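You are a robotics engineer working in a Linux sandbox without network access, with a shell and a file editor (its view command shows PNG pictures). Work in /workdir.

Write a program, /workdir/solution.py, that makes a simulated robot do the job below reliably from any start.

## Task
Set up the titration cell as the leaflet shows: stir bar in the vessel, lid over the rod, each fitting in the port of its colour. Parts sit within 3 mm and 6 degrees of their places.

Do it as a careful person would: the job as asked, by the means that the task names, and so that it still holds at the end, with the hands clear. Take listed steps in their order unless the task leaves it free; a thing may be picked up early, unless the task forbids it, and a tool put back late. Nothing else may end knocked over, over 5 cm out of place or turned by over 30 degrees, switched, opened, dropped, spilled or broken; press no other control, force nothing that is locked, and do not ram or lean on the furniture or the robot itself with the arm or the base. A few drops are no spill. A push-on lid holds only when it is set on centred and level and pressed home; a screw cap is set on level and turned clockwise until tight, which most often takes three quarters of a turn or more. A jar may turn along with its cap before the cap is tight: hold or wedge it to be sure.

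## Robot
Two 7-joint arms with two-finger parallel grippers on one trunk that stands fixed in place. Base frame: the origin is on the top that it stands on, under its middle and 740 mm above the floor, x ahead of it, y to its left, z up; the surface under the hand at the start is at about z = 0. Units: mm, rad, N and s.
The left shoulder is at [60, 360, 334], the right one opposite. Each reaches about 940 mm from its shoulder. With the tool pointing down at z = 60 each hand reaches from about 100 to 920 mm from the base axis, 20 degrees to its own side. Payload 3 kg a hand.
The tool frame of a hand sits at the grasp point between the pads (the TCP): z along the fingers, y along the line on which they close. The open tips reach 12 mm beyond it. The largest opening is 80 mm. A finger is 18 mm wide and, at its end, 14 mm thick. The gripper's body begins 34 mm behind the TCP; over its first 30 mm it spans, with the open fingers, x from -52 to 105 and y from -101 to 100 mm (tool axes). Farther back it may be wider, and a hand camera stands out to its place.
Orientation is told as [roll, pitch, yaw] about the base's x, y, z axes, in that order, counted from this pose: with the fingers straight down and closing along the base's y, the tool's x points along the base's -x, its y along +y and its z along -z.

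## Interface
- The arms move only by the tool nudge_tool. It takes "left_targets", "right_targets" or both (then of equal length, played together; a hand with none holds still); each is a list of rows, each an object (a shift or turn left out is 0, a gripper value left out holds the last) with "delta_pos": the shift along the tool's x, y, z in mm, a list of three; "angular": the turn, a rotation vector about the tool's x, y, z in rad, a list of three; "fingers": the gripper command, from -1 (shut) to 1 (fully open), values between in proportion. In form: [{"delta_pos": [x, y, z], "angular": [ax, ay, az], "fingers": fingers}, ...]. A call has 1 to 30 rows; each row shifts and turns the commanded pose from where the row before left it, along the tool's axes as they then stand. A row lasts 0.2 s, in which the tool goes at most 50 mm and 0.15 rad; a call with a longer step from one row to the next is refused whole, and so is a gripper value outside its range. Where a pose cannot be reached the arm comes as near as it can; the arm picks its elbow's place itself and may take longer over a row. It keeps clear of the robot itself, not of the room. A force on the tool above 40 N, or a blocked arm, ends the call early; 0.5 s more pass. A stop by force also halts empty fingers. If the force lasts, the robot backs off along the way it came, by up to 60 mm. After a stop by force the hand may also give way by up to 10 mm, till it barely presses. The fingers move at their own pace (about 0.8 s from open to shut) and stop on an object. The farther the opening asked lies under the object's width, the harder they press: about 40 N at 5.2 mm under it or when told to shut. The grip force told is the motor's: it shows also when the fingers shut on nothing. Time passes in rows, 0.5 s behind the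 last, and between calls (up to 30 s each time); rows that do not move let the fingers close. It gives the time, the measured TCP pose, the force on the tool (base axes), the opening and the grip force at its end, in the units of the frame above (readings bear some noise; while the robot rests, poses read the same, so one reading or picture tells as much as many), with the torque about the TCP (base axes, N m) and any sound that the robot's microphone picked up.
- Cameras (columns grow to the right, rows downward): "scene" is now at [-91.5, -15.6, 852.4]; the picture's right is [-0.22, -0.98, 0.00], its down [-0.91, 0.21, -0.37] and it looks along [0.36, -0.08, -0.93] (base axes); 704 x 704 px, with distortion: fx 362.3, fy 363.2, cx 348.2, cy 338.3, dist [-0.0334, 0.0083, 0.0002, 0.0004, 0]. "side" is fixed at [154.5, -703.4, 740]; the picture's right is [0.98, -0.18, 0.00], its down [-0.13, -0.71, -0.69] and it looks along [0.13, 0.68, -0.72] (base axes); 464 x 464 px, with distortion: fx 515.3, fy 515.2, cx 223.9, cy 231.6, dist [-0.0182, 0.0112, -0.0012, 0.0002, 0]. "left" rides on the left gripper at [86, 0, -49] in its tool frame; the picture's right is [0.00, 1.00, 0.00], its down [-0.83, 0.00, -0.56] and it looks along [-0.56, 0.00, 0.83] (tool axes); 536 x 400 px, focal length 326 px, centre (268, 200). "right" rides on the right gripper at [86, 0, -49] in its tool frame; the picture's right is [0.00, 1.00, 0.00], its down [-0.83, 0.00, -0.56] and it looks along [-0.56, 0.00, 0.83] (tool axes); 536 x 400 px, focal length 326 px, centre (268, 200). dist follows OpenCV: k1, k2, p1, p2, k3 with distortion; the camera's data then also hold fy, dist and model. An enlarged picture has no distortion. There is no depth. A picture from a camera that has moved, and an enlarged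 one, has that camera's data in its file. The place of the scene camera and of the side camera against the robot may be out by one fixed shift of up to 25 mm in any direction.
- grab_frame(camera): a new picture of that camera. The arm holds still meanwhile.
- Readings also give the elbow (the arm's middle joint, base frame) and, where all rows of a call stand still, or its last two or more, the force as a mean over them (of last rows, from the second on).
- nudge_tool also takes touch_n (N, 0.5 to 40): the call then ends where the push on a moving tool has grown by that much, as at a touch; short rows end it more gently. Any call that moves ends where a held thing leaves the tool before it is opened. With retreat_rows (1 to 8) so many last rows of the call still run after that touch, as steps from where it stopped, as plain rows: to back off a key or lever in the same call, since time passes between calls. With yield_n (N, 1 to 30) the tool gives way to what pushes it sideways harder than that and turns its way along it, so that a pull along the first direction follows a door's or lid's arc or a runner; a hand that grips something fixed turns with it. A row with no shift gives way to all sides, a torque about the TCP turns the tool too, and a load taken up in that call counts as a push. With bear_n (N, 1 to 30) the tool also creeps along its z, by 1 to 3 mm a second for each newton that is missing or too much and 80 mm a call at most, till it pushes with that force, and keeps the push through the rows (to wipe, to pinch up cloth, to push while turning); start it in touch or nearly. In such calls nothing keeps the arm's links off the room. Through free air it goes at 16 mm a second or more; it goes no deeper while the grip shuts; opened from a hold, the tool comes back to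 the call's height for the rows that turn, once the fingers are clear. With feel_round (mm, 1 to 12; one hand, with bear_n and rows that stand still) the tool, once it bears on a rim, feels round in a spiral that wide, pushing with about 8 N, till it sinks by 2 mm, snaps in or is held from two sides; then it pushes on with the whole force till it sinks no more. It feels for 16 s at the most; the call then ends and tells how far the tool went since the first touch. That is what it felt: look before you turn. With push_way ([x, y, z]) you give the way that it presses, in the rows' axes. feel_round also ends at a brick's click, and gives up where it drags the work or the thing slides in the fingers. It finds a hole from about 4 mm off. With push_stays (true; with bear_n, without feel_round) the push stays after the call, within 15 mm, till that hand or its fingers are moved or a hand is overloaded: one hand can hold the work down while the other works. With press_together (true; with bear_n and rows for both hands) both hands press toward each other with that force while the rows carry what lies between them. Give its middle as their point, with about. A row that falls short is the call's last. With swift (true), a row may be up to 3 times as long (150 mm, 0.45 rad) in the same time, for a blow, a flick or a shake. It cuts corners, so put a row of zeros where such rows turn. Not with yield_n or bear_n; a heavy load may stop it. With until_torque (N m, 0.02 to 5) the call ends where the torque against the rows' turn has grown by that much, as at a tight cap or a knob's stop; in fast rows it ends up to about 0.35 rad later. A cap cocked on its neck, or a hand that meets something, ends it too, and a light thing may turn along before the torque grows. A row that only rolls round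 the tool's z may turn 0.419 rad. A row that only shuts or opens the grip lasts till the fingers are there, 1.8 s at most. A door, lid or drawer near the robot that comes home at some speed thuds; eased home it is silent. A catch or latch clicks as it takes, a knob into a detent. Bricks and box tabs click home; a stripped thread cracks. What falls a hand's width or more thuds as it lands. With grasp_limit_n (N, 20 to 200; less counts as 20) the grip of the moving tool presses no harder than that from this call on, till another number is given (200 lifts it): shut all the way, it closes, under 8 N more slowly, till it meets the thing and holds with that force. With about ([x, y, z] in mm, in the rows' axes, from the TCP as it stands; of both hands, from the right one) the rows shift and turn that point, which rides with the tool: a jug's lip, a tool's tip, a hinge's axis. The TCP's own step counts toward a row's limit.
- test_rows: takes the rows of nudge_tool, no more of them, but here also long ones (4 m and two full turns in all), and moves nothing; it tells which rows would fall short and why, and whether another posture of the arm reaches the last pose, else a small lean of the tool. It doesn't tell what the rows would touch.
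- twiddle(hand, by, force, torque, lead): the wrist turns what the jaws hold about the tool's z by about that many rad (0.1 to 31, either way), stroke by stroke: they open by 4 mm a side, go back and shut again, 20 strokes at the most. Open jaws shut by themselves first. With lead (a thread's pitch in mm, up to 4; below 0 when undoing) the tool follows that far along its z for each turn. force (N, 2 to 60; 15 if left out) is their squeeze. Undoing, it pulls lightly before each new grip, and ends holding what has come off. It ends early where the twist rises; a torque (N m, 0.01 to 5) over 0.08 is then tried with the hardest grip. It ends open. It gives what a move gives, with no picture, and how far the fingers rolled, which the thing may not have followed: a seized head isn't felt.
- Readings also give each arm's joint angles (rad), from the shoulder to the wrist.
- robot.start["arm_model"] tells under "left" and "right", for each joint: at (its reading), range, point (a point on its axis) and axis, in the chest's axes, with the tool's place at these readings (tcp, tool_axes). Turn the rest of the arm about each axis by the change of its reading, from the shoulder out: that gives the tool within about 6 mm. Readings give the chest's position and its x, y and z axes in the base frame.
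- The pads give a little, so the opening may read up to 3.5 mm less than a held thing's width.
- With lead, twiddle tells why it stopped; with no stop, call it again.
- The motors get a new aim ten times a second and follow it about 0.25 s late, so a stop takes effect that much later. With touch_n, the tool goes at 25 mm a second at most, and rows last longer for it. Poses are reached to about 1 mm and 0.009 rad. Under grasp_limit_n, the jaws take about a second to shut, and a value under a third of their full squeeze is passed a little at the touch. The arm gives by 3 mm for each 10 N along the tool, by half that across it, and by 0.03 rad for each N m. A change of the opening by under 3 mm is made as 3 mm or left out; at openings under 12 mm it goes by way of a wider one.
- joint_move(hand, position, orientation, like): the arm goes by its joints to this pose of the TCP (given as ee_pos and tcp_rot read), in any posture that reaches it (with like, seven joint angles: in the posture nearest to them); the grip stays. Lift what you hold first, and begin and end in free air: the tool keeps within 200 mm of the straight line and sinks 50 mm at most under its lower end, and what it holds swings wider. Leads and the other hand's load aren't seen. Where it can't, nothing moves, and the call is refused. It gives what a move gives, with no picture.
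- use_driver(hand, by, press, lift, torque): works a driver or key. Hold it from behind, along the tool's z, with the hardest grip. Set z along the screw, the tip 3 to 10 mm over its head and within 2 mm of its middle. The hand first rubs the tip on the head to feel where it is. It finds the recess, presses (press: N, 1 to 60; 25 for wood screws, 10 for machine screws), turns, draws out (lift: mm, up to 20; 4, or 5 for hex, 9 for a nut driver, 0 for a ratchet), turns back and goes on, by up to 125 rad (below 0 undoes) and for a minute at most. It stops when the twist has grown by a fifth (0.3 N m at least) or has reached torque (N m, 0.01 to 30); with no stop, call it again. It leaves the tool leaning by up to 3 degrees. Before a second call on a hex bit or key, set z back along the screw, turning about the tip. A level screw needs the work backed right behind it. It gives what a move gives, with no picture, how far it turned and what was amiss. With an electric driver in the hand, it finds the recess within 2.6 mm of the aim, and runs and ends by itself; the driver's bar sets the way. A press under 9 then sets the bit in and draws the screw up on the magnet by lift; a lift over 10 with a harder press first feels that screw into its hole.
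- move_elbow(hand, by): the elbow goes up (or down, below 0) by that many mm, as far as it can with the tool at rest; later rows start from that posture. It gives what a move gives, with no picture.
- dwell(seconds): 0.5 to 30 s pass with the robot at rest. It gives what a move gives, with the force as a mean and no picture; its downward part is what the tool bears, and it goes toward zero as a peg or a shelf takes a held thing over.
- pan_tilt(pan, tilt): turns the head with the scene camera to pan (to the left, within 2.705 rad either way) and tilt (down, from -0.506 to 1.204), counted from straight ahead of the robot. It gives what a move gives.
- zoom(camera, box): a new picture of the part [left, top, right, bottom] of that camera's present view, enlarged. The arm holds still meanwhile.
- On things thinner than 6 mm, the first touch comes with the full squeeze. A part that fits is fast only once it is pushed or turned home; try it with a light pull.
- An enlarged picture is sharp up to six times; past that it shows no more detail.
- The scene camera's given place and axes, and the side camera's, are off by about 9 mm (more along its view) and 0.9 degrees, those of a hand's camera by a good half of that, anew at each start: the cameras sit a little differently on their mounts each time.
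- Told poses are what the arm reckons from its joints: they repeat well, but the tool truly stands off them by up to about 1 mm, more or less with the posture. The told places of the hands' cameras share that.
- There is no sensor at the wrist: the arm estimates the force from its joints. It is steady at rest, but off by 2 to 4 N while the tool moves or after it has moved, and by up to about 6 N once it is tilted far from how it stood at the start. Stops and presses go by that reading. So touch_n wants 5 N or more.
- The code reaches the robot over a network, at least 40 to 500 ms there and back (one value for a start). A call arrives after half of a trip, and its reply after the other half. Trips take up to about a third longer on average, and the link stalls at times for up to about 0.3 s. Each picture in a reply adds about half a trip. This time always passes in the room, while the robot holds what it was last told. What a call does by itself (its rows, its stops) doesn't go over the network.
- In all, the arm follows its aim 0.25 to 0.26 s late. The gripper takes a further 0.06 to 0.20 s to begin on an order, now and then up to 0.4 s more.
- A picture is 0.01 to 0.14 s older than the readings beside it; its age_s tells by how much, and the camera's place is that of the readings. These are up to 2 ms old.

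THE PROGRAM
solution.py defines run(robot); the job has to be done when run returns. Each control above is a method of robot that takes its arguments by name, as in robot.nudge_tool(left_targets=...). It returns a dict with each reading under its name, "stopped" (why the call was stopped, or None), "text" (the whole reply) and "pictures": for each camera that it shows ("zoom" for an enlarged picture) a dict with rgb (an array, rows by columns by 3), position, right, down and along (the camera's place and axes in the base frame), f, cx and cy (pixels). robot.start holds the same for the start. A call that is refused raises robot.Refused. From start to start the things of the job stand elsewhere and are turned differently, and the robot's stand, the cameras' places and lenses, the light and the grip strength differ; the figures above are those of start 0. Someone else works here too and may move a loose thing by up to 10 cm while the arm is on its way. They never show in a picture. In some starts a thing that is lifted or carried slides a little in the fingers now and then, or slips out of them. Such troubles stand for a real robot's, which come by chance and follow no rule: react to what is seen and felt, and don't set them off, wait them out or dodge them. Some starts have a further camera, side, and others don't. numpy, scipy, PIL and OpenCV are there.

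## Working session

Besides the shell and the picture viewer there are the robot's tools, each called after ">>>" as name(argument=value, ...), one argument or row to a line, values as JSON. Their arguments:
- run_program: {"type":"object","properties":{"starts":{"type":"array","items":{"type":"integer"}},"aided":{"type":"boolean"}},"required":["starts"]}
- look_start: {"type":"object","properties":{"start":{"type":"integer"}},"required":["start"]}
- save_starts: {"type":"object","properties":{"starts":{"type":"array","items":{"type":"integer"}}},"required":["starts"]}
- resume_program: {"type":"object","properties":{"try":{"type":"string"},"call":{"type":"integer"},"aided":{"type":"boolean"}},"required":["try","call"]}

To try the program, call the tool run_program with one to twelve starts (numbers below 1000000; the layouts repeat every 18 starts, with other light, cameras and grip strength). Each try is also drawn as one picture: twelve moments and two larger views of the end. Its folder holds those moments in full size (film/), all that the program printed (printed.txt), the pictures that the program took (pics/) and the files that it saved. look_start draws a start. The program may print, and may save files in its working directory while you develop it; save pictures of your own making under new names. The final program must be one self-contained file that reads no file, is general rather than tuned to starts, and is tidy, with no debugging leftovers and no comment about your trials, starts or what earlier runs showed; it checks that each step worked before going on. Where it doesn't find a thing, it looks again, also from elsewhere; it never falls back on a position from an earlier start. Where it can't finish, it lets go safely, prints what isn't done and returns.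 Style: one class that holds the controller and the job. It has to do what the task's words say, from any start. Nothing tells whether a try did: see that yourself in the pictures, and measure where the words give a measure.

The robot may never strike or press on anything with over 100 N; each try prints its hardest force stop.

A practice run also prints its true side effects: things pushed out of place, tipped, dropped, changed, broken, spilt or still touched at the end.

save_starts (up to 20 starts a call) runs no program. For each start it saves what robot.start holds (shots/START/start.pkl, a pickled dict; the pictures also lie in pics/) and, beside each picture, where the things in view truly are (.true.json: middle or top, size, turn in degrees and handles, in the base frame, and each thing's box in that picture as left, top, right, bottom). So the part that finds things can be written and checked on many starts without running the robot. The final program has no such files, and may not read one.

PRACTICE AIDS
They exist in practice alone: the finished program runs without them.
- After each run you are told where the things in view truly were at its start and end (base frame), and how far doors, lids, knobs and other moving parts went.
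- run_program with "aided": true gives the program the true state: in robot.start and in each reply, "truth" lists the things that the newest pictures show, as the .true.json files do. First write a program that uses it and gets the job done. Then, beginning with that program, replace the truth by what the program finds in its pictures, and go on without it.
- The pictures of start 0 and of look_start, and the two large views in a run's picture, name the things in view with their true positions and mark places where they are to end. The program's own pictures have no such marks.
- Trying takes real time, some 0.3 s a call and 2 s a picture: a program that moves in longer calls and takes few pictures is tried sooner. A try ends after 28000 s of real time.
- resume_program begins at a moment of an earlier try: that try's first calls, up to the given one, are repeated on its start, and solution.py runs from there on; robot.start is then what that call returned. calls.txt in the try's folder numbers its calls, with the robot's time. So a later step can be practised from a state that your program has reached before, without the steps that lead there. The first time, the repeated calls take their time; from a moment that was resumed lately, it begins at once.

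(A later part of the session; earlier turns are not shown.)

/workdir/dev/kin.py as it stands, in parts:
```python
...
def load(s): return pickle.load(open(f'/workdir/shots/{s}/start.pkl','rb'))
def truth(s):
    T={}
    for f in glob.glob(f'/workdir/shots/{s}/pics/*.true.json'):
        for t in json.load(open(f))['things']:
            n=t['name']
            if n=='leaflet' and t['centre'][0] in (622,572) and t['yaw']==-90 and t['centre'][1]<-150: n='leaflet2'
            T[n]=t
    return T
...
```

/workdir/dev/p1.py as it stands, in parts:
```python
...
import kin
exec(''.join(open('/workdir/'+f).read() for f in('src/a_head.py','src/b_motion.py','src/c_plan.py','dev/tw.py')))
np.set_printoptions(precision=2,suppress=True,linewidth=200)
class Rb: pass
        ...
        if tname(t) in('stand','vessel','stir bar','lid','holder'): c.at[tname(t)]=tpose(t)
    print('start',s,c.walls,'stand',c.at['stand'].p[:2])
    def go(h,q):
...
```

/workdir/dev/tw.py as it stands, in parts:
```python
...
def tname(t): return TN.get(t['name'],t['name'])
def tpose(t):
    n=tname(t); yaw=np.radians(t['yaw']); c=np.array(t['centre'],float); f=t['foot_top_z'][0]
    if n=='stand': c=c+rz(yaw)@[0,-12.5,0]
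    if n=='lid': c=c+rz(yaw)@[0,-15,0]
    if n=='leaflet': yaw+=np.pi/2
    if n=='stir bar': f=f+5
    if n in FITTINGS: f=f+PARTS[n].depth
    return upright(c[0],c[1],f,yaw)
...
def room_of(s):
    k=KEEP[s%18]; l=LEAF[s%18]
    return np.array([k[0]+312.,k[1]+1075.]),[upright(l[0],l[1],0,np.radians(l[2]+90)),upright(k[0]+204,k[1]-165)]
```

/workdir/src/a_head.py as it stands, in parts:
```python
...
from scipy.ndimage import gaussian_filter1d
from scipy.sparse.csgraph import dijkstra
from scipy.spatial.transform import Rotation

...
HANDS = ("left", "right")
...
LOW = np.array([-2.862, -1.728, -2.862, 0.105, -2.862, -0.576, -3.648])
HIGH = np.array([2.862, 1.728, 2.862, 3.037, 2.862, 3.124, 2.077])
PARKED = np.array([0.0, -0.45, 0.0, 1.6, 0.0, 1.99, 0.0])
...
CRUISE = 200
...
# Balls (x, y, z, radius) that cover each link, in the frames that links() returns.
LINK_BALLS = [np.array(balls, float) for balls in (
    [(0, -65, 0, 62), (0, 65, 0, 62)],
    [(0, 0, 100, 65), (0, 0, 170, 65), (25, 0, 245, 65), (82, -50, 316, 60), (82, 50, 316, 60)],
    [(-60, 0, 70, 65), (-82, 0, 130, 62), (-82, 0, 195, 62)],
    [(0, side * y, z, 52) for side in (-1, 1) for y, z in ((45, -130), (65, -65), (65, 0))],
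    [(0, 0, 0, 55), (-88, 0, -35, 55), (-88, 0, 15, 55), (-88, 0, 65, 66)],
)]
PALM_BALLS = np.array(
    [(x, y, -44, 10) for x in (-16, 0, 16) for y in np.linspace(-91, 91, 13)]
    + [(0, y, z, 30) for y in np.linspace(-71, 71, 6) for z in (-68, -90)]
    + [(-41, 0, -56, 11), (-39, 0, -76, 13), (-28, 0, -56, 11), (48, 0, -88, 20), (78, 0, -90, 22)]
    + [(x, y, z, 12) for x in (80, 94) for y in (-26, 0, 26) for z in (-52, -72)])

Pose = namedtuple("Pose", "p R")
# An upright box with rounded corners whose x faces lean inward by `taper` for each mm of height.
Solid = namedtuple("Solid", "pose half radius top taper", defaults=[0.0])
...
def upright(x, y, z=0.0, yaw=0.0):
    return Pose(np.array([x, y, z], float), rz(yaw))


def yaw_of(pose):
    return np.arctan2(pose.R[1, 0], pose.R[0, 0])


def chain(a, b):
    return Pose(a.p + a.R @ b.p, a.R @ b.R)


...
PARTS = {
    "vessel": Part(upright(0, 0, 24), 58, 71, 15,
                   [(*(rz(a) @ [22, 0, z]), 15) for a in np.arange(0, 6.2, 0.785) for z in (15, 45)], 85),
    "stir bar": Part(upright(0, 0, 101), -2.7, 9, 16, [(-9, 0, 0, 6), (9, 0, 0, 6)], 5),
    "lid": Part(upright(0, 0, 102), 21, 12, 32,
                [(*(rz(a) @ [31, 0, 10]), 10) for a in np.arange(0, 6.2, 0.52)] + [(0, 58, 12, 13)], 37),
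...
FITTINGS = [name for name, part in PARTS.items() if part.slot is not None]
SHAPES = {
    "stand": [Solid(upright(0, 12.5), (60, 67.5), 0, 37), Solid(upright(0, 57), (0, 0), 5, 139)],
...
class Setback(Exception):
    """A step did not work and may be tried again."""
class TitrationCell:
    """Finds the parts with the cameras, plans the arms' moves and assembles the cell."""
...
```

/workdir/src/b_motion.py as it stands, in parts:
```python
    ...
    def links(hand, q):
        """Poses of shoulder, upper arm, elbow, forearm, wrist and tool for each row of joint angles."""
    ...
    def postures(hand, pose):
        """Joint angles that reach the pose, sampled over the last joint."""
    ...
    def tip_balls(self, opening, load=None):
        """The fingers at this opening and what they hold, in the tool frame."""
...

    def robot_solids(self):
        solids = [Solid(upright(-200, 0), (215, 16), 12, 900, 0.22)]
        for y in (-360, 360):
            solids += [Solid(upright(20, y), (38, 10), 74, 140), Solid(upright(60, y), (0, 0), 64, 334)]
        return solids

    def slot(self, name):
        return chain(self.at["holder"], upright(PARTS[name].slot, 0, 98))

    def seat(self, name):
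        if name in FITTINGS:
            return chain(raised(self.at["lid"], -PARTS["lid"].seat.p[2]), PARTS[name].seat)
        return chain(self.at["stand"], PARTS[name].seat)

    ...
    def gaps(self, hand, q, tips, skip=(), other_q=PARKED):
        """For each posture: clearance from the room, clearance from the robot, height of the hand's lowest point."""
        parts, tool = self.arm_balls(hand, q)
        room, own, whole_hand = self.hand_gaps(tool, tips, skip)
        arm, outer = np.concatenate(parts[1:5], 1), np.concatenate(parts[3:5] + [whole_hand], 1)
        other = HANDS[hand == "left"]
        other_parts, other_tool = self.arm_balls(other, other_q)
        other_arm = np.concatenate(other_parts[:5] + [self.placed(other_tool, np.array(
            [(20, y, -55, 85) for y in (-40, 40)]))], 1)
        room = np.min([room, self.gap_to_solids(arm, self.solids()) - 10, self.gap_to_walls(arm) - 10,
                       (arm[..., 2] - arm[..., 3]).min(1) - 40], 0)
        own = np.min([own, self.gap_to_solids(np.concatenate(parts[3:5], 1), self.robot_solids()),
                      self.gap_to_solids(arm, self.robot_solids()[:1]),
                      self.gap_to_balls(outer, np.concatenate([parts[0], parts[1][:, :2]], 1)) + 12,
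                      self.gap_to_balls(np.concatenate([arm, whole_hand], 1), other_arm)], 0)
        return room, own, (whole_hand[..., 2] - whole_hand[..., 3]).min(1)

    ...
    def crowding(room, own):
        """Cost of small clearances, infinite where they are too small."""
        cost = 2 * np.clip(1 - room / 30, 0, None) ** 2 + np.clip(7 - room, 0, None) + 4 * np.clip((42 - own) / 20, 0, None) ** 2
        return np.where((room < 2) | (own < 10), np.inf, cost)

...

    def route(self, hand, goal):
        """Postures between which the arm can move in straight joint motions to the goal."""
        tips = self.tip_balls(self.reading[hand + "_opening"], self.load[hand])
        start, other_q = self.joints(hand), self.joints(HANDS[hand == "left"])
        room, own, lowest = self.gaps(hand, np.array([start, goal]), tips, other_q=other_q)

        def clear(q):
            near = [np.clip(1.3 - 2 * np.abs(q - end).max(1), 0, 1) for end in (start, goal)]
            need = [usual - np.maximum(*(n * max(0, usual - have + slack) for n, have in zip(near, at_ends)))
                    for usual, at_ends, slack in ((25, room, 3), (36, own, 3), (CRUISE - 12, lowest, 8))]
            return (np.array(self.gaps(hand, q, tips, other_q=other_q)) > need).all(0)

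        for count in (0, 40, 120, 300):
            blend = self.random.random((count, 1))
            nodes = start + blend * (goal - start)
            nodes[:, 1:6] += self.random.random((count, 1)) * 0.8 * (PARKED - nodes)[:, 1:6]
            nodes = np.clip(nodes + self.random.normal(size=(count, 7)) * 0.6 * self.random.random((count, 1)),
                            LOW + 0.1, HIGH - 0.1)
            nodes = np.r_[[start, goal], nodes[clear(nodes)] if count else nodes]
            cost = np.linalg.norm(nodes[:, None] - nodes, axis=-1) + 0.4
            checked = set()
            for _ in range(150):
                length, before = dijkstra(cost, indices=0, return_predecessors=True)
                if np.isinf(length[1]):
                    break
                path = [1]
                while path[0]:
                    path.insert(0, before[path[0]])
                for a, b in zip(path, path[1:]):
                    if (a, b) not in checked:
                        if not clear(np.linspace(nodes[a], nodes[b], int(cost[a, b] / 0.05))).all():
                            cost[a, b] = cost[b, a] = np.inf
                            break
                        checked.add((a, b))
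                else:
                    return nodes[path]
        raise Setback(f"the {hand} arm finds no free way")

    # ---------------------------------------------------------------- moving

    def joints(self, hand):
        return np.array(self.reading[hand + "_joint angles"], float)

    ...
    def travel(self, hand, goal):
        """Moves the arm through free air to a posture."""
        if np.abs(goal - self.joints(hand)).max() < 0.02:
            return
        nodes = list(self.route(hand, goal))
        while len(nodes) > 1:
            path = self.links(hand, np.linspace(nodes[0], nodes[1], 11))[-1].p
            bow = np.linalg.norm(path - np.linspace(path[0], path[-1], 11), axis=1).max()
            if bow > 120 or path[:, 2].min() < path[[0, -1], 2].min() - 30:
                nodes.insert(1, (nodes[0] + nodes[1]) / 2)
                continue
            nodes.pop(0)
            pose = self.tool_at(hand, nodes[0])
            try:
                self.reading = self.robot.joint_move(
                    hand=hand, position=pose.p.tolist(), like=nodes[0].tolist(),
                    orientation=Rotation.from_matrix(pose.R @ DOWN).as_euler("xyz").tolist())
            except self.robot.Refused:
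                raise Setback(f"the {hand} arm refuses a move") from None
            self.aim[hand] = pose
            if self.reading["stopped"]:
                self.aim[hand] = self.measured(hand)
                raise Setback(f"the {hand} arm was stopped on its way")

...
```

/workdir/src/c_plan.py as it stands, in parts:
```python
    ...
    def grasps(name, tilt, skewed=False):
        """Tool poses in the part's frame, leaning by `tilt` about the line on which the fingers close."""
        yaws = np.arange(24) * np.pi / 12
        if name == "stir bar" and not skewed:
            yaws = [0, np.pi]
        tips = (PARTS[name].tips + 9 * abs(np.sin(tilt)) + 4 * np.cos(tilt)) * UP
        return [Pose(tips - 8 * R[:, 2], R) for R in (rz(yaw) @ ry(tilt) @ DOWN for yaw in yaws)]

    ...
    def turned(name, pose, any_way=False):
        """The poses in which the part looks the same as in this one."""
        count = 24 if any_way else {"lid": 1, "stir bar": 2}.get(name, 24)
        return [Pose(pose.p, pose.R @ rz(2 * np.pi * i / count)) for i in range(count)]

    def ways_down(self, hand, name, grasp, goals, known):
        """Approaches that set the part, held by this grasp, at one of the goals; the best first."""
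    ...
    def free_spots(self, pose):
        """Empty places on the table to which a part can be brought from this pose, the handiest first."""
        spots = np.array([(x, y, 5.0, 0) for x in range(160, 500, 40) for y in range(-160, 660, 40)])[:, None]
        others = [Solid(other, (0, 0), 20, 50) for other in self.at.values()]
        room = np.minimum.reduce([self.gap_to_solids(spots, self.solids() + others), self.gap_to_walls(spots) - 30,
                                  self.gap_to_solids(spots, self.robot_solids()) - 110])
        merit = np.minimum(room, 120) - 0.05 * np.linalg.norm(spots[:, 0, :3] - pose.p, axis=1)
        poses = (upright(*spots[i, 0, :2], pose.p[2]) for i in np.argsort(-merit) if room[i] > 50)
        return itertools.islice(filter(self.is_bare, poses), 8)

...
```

View /workdir/v/a.png

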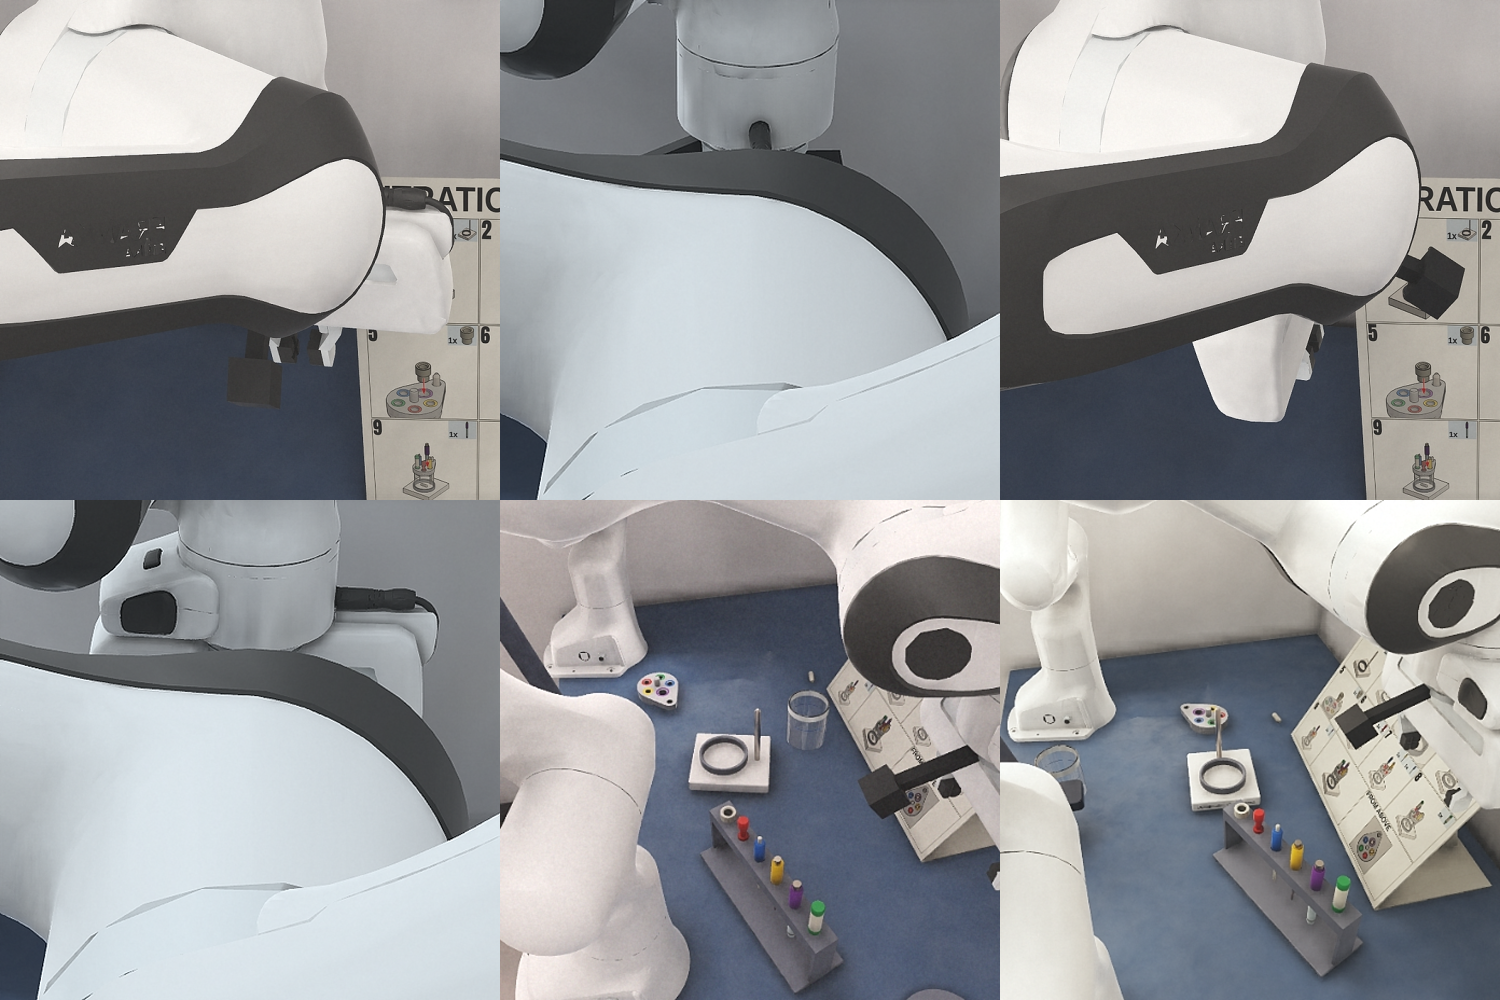

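```bash
cd /workdir; python3 - <<'EOF'
s=open('src/a_head.py').read()
a=s.index("LINK_BALLS = ["); b=s.index("Pose = namedtuple")
s=s[:a]+'''LINK_BALLS = [np.array(balls, float) for balls in (
    [(0, -72, 0, 63), (0, 72, 0, 63)],
    [(0, 0, 100, 65), (0, 0, 170, 65), (25, 0, 245, 65), (82, -55, 316, 60), (82, 55, 316, 60)],
    [(-60, 0, 70, 65), (-82, 0, 130, 62), (-82, 0, 195, 60)],
    [(0, side * y, z, r) for side in (-1, 1) for y, z, r in ((50, -130, 40), (72, -65, 36), (72, 0, 46))],
    [(0, 0, 0, 55), (-88, 0, -28, 53), (-88, 0, 15, 53), (-88, 0, 55, 54)],
)]
PALM_BALLS = np.array(
    [(x, y, -44, 10) for x in (-16, 0, 16) for y in np.linspace(-91, 91, 13)]
    + [(0, y, z, 29) for y in np.linspace(-76, 76, 6) for z in (-66, -86)]
    + [(-41, 0, -56, 11), (-30, 0, -72, 24), (45, 0, -80, 18), (72, 0, -74, 18), (-10, -62, -128, 32)]
    + [(x, y, z, 12) for x in (80, 94) for y in (-24, 0, 24) for z in (-52, -70)])

'''+s[b:]
s=s.replace('''SHAPES = {''','''TRUNK = [Solid(upright(-200, 0), (237, 6), 8, 900, 0.25), Solid(upright(-15, 0), (0, 0), 60, 56)] + [
    solid for y in (-360, 360)
    for solid in (Solid(upright(27, y), (45, 11), 83, 149), Solid(upright(60, y), (0, 0), 62, 334))]
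SHAPES = {''')
open('src/a_head.py','w').write(s)
s=open('src/b_motion.py').read()
a=s.index("    def robot_solids"); b=s.index("    def slot(")
s=s[:a]+s[b:]
s=s.replace("self.robot_solids()","TRUNK")
s=s.replace("4 * np.clip((42 - own) / 20, 0, None) ** 2","4 * np.clip((26 - own) / 20, 0, None) ** 2").replace("(own < 10)","(own < -8)")
s=s.replace("parts[1][:, :2]], 1)) + 12,","parts[1][:, :2]], 1)),")
a=s.index("    def route("); b=s.index("    # ---------------------------------------------------------------- moving")
s=s[:a]+'''    def route(self, hand, goal):
        """Postures between which the arm can move in straight joint motions to the goal."""
        tips = self.tip_balls(self.reading[hand + "_opening"], self.load[hand])
        start, other_q = self.joints(hand), self.joints(HANDS[hand == "left"])
        ends = np.array([start, goal])
        usual = np.array([25, 22, CRUISE - 12, 0.65])[:, None]

        def margins(q):
            return np.array([*self.gaps(hand, q, tips, other_q=other_q), -self.links(hand, q)[-1].R[:, 2, 2]])

        lacking = np.maximum(usual - margins(ends) + np.array([3, 3, 8, 0.05])[:, None], 0)

        def free_part(a, b):
            """The free beginning of the straight motion from a to b, and whether that is all of it."""
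            q = np.linspace(a, b, int(np.linalg.norm(b - a) / 0.05) + 2)
            near = np.clip(1.3 - 1.5 * np.abs(q[:, None] - ends).max(-1), 0, 1)
            good = (margins(q) > usual - (near * lacking[:, None]).max(-1)).all(0)
            return q[:np.argmin(np.r_[good, False])], good.all()

        def grow(tree, target):
            branch = min(tree, key=lambda nodes: np.linalg.norm(nodes[-1] - target))
            q, whole = free_part(branch[-1], target)
            if whole or len(q) > 4:
                tree.append(branch + [target if whole else q[-3]])
            return whole

        def shortened(path):
            kept = path[:1]
            while len(path) > 1:
                path = path[next(i for i in range(len(path) - 1, 0, -1)
                                 if i == 1 or free_part(path[0], path[i])[1]):]
                kept.append(path[0])
            return kept

        if free_part(start, goal)[1]:
            return [start, goal]
        found, trees = [], [[[start]], [[goal]]]
        for i in range(900):
            target = start + self.random.uniform(-0.1, 1.1) * (goal - start)
            target[1:6] += self.random.uniform(0, 0.5) * (PARKED - target)[1:6]
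            target += self.random.normal(size=7) * self.random.uniform(0, 0.3 + i / 500)
            grow(trees[i % 2], np.clip(target, LOW + 0.1, HIGH - 0.1))
            if grow(trees[1 - i % 2], trees[i % 2][-1][-1]):
                found.append(shortened(trees[0][-1] + trees[1][-1][-2::-1]))
                trees = [[[start]], [[goal]]]
            if found and (len(found) == 5 or i > 150):
                return min(found, key=lambda path: (np.linalg.norm(np.diff(path, axis=0), axis=1) + 0.4).sum())
        raise Setback(f"the {hand} arm finds no free way")

'''+s[b:]
s=s.replace("nodes = list(self.route(hand, goal))","nodes = self.route(hand, goal)")
open('src/b_motion.py','w').write(s)
s=open('src/c_plan.py').read().replace("self.robot_solids()","TRUNK"); open('src/c_plan.py','w').write(s)
s=open('src/a_head.py').read().replace("from scipy.sparse.csgraph import dijkstra\n",""); open('src/a_head.py','w').write(s)
s=open('dev/p1.py').read()
s=s.replace("    print('start'","""    if 'holder' not in c.at:
        for t in T.values():
            if tname(t) in FITTINGS: c.at['holder']=chain(tpose(t),upright(-PARTS[tname(t)].slot,0,-tpose(t).p[2]))
    print('start'""")
open('dev/p1.py','w').write(s)
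EOF
(python3 dev/p1.py 'range(0,9)' > /tmp/a.txt &  python3 dev/p1.py 'range(9,18)' > /tmp/b.txt; wait); cat /tmp/a.txt <(echo) /tmp/b.txt | awk '/^start/||/FAIL/||/RELAY/||/^ ?\[/||/free way/||(/tilt/&&!/tilt 0.00/)||/take ([4-9]|[1-9][0-9])\./||/put ([6-9]|[1-9][0-9])\./'
```

```text
start 0 [730. 550.] stand [236.93 -31.76]
  stir bar  l tilt 0.00 take 1.1 put 0.0 legs 2 1 RELAY [440. 320.   5.] 1.5s
  lid       r tilt 0.25 take 3.9 put 1.0 legs 2 3  5.5s
start 1 [730. 850.] stand [391.29 318.44]
  vessel    r tilt 0.00 take 6.3 put 0.5 legs 1 2  1.7s
  lid       l tilt 0.25 take 0.7 put 1.4 legs 1 2  2.1s
start 2 [730. 550.] stand [324.05  71.35]
  drying tu l tilt 0.25 take 0.6 put 2.8 legs 1 2  2.2s
start 3 [730. 650.] stand [394.92 -49.58]
  stir bar  r tilt 0.00 take 5.1 put 3.1 legs 1 1  0.2s
  lid       l tilt 0.25 take 6.1 put 0.5 legs 3 3  8.7s
start 4 [730. 950.] stand [418.6  217.38]
  vessel    l tilt 0.50 take 5.6 put 0.0 legs 1 1  2.3s
  lid       l tilt 0.25 take 0.5 put 0.5 legs 1 2  1.8s
start 5 [730. 550.] stand [418.29  -9.36]
  drying tu l tilt 0.25 take 3.7 put 2.5 legs 1 2  1.3s
  electrode l tilt 0.25 take 0.3 put 4.7 legs 1 2  4.9s
start 6 [730. 650.] stand [304.89 133.35]
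  lid       r tilt 0.25 take 2.4 put 0.6 legs 1 2  2.5s
start 7 [680. 600.] stand [306.69  59.57]
start 8 [730. 650.] stand [367.62  47.74]
  stir bar  r tilt 0.25 take 0.2 put 0.0 legs 1 1 RELAY [ 400. -160.    5.] 1.9s
  drying tu l tilt 0.25 take 4.5 put 2.4 legs 1 2  2.0s
start 9 [730. 950.] stand [403.84 372.16]
  lid       l tilt 0.25 take 3.1 put 0.5 legs 2 2  6.3s
  sleeve    r tilt 0.25 take 1.3 put 1.4 legs 1 2  2.1s
  stopper   r tilt 0.25 take 0.7 put 0.3 legs 3 2  3.5s
  temperatu l tilt 0.25 take 2.6 put 0.7 legs 1 2  2.9s
  electrode r tilt 0.25 take 0.3 put 4.1 legs 2 2  3.8s
start 10 [730. 650.] stand [230.06 159.93]
  stir bar  l tilt 0.25 take 0.1 put 0.0 legs 1 1 RELAY [400. 280.   5.] 2.7s
  lid       r tilt 0.25 take 4.4 put 0.6 legs 1 2  1.3s
  temperatu r tilt 0.25 take 2.5 put 0.7 legs 1 1  2.4s
  drying tu l tilt 0.25 take 0.1 put 3.3 legs 1 2  3.6s
  electrode l tilt 0.25 take 0.2 put 4.9 legs 1 1  2.7s
start 11 [730. 650.] stand [234.77  59.4 ]
  stir bar  l tilt 0.00 take 0.0 put 0.0 legs 1 1 RELAY [440. 520.   5.] 1.3s
start 12 [730. 750.] stand [400.48   5.14]
  stir bar  l tilt 0.00 take 0.5 put 0.0 legs 1 1 RELAY [480. 560.   5.] 1.1s
start 13 [730. 600.] stand [416.  -23.5]
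  stir bar  l tilt 0.00 take 0.5 put 0.0 legs 1 1 RELAY [400. 200.   5.] 1.2s
  drying tu l tilt 0.00 take 4.5 put 4.1 legs 2 2  2.6s
start 14 [730. 750.] stand [164.42 206.03]
  vessel    r tilt 0.25 take 0.7 put 4.5 legs 1 3  5.6s
   stir bar FAIL no arm can take the stir bar
  stopper   r tilt 0.25 take 0.4 put 0.1 legs 1 2  5.2s
  drying tu r tilt 0.25 take 1.0 put 2.6 legs 1 2  4.2s
  electrode r tilt 0.50 take 0.2 put 6.5 legs 1 2  7.2s
start 15 [730. 850.] stand [403.89 188.65]
  lid       l tilt 0.25 take 3.6 put 0.8 legs 2 2  6.7s
start 16 [680. 600.] stand [266.48 177.41]
  stir bar  r tilt 0.25 take 1.5 put 0.1 legs 2 3 RELAY [440. 280.   5.] 11.6s
  lid       r tilt 0.00 take 6.4 put 0.6 legs 2 2  3.1s
  drying tu l tilt 0.25 take 0.1 put 3.1 legs 1 2  2.5s
start 17 [730. 650.] stand [200.93  68.94]
  vessel    r tilt 0.25 take 5.3 put 0.1 legs 1 2  1.5s
  stir bar  r tilt 0.25 take 0.1 put 0.1 legs 1 1 RELAY [400. 360.   5.] 2.5s
```

```bash
cd /workdir; cat > dev/p5.py <<'EOF'
import sys; sys.argv=['', '[]']
exec(open('/workdir/dev/p1.py').read())
s=14
r=Rb(); r.start=dict(kin.load(s)); T={**kin.truth(s+18),**kin.truth(s)}; c=TitrationCell(r); c.is_bare=lambda s:True
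c.walls,c.leaflets=room_of(s)
for t in T.values():
    if tname(t) in('stand','vessel','stir bar','lid','holder'): c.at[tname(t)]=tpose(t)
c.done=['vessel']; c.at['vessel']=c.seat('vessel'); n='stir bar'
print({k:(v.p,yaw_of(v)) for k,v in c.at.items()})
for g in c.turned(n,c.seat(n)):
  for h in HANDS:
    pose=chain(g,c.grasps(n,0)[0]); q=c.postures(h,pose); tips=c.tip_balls(17)
    if len(q):
        room,own,_=c.gaps(h,q,tips,{n,'lid','vessel','holder'}); i=np.argsort(-own)[:3]; print(h,yaw_of(g),len(q),room[i],own[i],q[i[0]])
    w=c.ways_down(h,n,c.grasps(n,0)[0],[g],{}); print(h,w and w[0].cost)
EOF
python3 dev/p5.py
```

```text
{'stand': (array([164.42, 206.03,   0.  ]), np.float64(-2.2689280275926285)), 'vessel': (array([164.42, 206.03,  24.  ]), np.float64(-2.2689280275926285)), 'stir bar': (array([469., 370.,   5.]), np.float64(1.239183768915974)), 'lid': (array([337.06, 294.31,   0.  ]), np.float64(-1.6580627893946132)), 'holder': (array([301., -81.,   0.]), np.float64(-1.3089969389957472))}
left -2.2689280275926285 84 [5.3 5.3 5.3] [-4.7 -4.7 -4.7] [ 2.68  0.23 -1.93  2.91 -2.53 -0.38  1.03]
left []
right -2.2689280275926285 87 [5.3 5.3 5.3] [-4.7 -4.7 -4.7] [ 1.97  0.5  -0.58  2.11  0.45  0.65 -2.93]
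right []
left 0.8726646259971645 106 [5.3 5.3 5.3] [-4.7 -4.7 -4.7] [-0.45 -0.21  1.2   2.9  -2.57 -0.38 -2.06]
left []
right 0.8726646259971645 90 [5.3 5.3 5.3] [-4.7 -4.7 -4.7] [-2.29 -0.49 -2.61  2.11 -0.41  0.64  0.79]
right 18.18867371937404
```

```bash
cd /workdir && ls && ls dev src runs && cat src/a_head.py
```

```text
dev
pics
runs
shots
solution.py
src
start0
v
dev:
base.py
bound.pkl
e1.py
e2.py
e3.py
e4.py
e5.py
e6.py
e7.py
g1.pkl
g1.py
g2.py
geo.py
kin.py
mont.py
o1.py
p1.py
p2.py
p3.py
p4.py
p5.py
t1.py
tw.py

runs:
002_start0
004_start0
005_start0
006_start7
007_start4
008_start11
009_start11
010_start11
011_start11
012_start9

src:
a_head.py
b_motion.py
c_plan.py
"""Sets up the titration cell in the order of its leaflet. Lengths are in mm, angles in rad."""
import itertools
from collections import namedtuple

import cv2
import numpy as np
from scipy.ndimage import gaussian_filter1d
from scipy.spatial.transform import Rotation

UP = np.array([0.0, 0.0, 1.0])
DOWN = np.diag([-1.0, 1.0, -1.0])
HANDS = ("left", "right")
MIRROR = {"left": -1, "right": 1}
LOW = np.array([-2.862, -1.728, -2.862, 0.105, -2.862, -0.576, -3.648])
HIGH = np.array([2.862, 1.728, 2.862, 3.037, 2.862, 3.124, 2.077])
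PARKED = np.array([0.0, -0.45, 0.0, 1.6, 0.0, 1.99, 0.0])
LENS = np.array([86.0, 0.0, -49.0])
SIGHT = np.array([-0.562, 0.0, 0.827])
CRUISE = 200
TILTS = (0.0, 0.25, -0.25, 0.5, -0.5, 0.75, -0.75)

# Balls (x, y, z, radius) that cover each link, in the frames that links() returns.
LINK_BALLS = [np.array(balls, float) for balls in (
    [(0, -72, 0, 63), (0, 72, 0, 63)],
    [(0, 0, 100, 65), (0, 0, 170, 65), (25, 0, 245, 65), (82, -55, 316, 60), (82, 55, 316, 60)],
    [(-60, 0, 70, 65), (-82, 0, 130, 62), (-82, 0, 195, 60)],
    [(0, side * y, z, r) for side in (-1, 1) for y, z, r in ((50, -130, 40), (72, -65, 36), (72, 0, 46))],
    [(0, 0, 0, 55), (-88, 0, -28, 53), (-88, 0, 15, 53), (-88, 0, 55, 54)],
)]
PALM_BALLS = np.array(
    [(x, y, -44, 10) for x in (-16, 0, 16) for y in np.linspace(-91, 91, 13)]
    + [(0, y, z, 29) for y in np.linspace(-76, 76, 6) for z in (-66, -86)]
    + [(-41, 0, -56, 11), (-30, 0, -72, 24), (45, 0, -80, 18), (72, 0, -74, 18), (-10, -62, -128, 32)]
    + [(x, y, z, 12) for x in (80, 94) for y in (-24, 0, 24) for z in (-52, -70)])

Pose = namedtuple("Pose", "p R")
# An upright box with rounded corners whose x faces lean inward by `taper` for each mm of height.
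Solid = namedtuple("Solid", "pose half radius top taper", defaults=[0.0])
# A vertical way between a working pose and the posture `above` it.
Approach = namedtuple("Approach", "cost hand pose q above")
Load = namedtuple("Load", "name pose")
# In a part's own frame: where it belongs on the stand, how low the finger tips take it, its width there,
# how far it reaches into its seat, balls that cover it and its top; for a fitting also its slot in the holder.
Part = namedtuple("Part", "seat tips width depth balls top slot", defaults=[None])


def rz(a):
    c, s, o = np.cos(a), np.sin(a), np.zeros(np.shape(a))
    return np.stack([c, -s, o, s, c, o, o, o, o + 1], -1).reshape(np.shape(a) + (3, 3))


def ry(a):
    c, s, o = np.cos(a), np.sin(a), np.zeros(np.shape(a))
    return np.stack([c, o, s, o, o + 1, o, -s, o, c], -1).reshape(np.shape(a) + (3, 3))


def turn(vector):
    return Rotation.from_rotvec(vector).as_matrix()


def turn_of(R):
    return Rotation.from_matrix(R).as_rotvec()


def upright(x, y, z=0.0, yaw=0.0):
    return Pose(np.array([x, y, z], float), rz(yaw))


def yaw_of(pose):
    return np.arctan2(pose.R[1, 0], pose.R[0, 0])


def chain(a, b):
    return Pose(a.p + a.R @ b.p, a.R @ b.R)


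def inverse(a):
    return Pose(-a.R.T @ a.p, a.R.T)


def raised(pose, height):
    return Pose(pose.p + height * UP, pose.R)


def apart(a, b):
    return np.hypot(*(a.p - b.p)[:2])


def fitting(slot, port, tips, width, depth, top, rest=121):
    seat = upright(25 * np.cos(np.radians(port)), 25 * np.sin(np.radians(port)), rest)
    return Part(seat, tips, width, depth, [(0, 0, z, 8) for z in np.arange(8 - depth, top - 7, 12)], top, slot)


PARTS = {
    "vessel": Part(upright(0, 0, 24), 58, 71, 15,
                   [(*(rz(a) @ [22, 0, z]), 15) for a in np.arange(0, 6.2, 0.785) for z in (15, 45)], 85),
    "stir bar": Part(upright(0, 0, 101), -2.7, 9, 16, [(-9, 0, 0, 6), (9, 0, 0, 6)], 5),
    "lid": Part(upright(0, 0, 102), 21, 12, 32,
                [(*(rz(a) @ [31, 0, 10]), 10) for a in np.arange(0, 6.2, 0.52)] + [(0, 58, 12, 13)], 37),
    "sleeve": fitting(-100, 90, 1.5, 21, 12, 12),
    "stopper": fitting(-60, 306, 22, 14.5, 19, 38),
    "temperature probe": fitting(20, 18, 23, 14, 79, 50),
    "dosing tip": fitting(-20, 162, 22.5, 14, 79, 46),
    "drying tube": fitting(100, 234, 35, 15, 18, 56),
    "electrode": fitting(60, 90, 23, 15, 85, 48, rest=133),
}
FITTINGS = [name for name, part in PARTS.items() if part.slot is not None]
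TRUNK = [Solid(upright(-200, 0), (237, 6), 8, 900, 0.25), Solid(upright(-15, 0), (0, 0), 60, 56)] + [
    solid for y in (-360, 360)
    for solid in (Solid(upright(27, y), (45, 11), 83, 149), Solid(upright(60, y), (0, 0), 62, 334))]
SHAPES = {
    "stand": [Solid(upright(0, 12.5), (60, 67.5), 0, 37), Solid(upright(0, 57), (0, 0), 5, 139)],
    "holder": [Solid(upright(0, 0, 0, np.pi / 2), (40, 125), 0, 98, 0.24)],
    "vessel": [Solid(upright(0, 0), (0, 0), 36, 85)],
    "lid": [Solid(upright(0, 0), (0, 0), 41, 19), Solid(upright(0, 50), (0, 0), 21, 19)],
    **{name: [Solid(upright(0, 0), (0, 0), PARTS[name].width / 2 + 0.5, PARTS[name].top)] for name in FITTINGS},
}


class Setback(Exception):
    """A step did not work and may be tried again."""


class TitrationCell:
    """Finds the parts with the cameras, plans the arms' moves and assembles the cell."""

    def __init__(self, robot):
        self.robot = robot
        self.reading = robot.start
        self.random = np.random.default_rng(0)
        self.aim = {hand: self.measured(hand) for hand in HANDS}
        self.load = dict.fromkeys(HANDS)
        self.mount = {camera: np.zeros(6) for camera in HANDS + ("scene",)}
        self.walls = np.array([660.0, 520.0])
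        self.leaflets = [upright(600, y) for y in (-420, 0, 420)]
        self.at = {}
        self.loose = set()
        self.done = []
        self.refused = []
```

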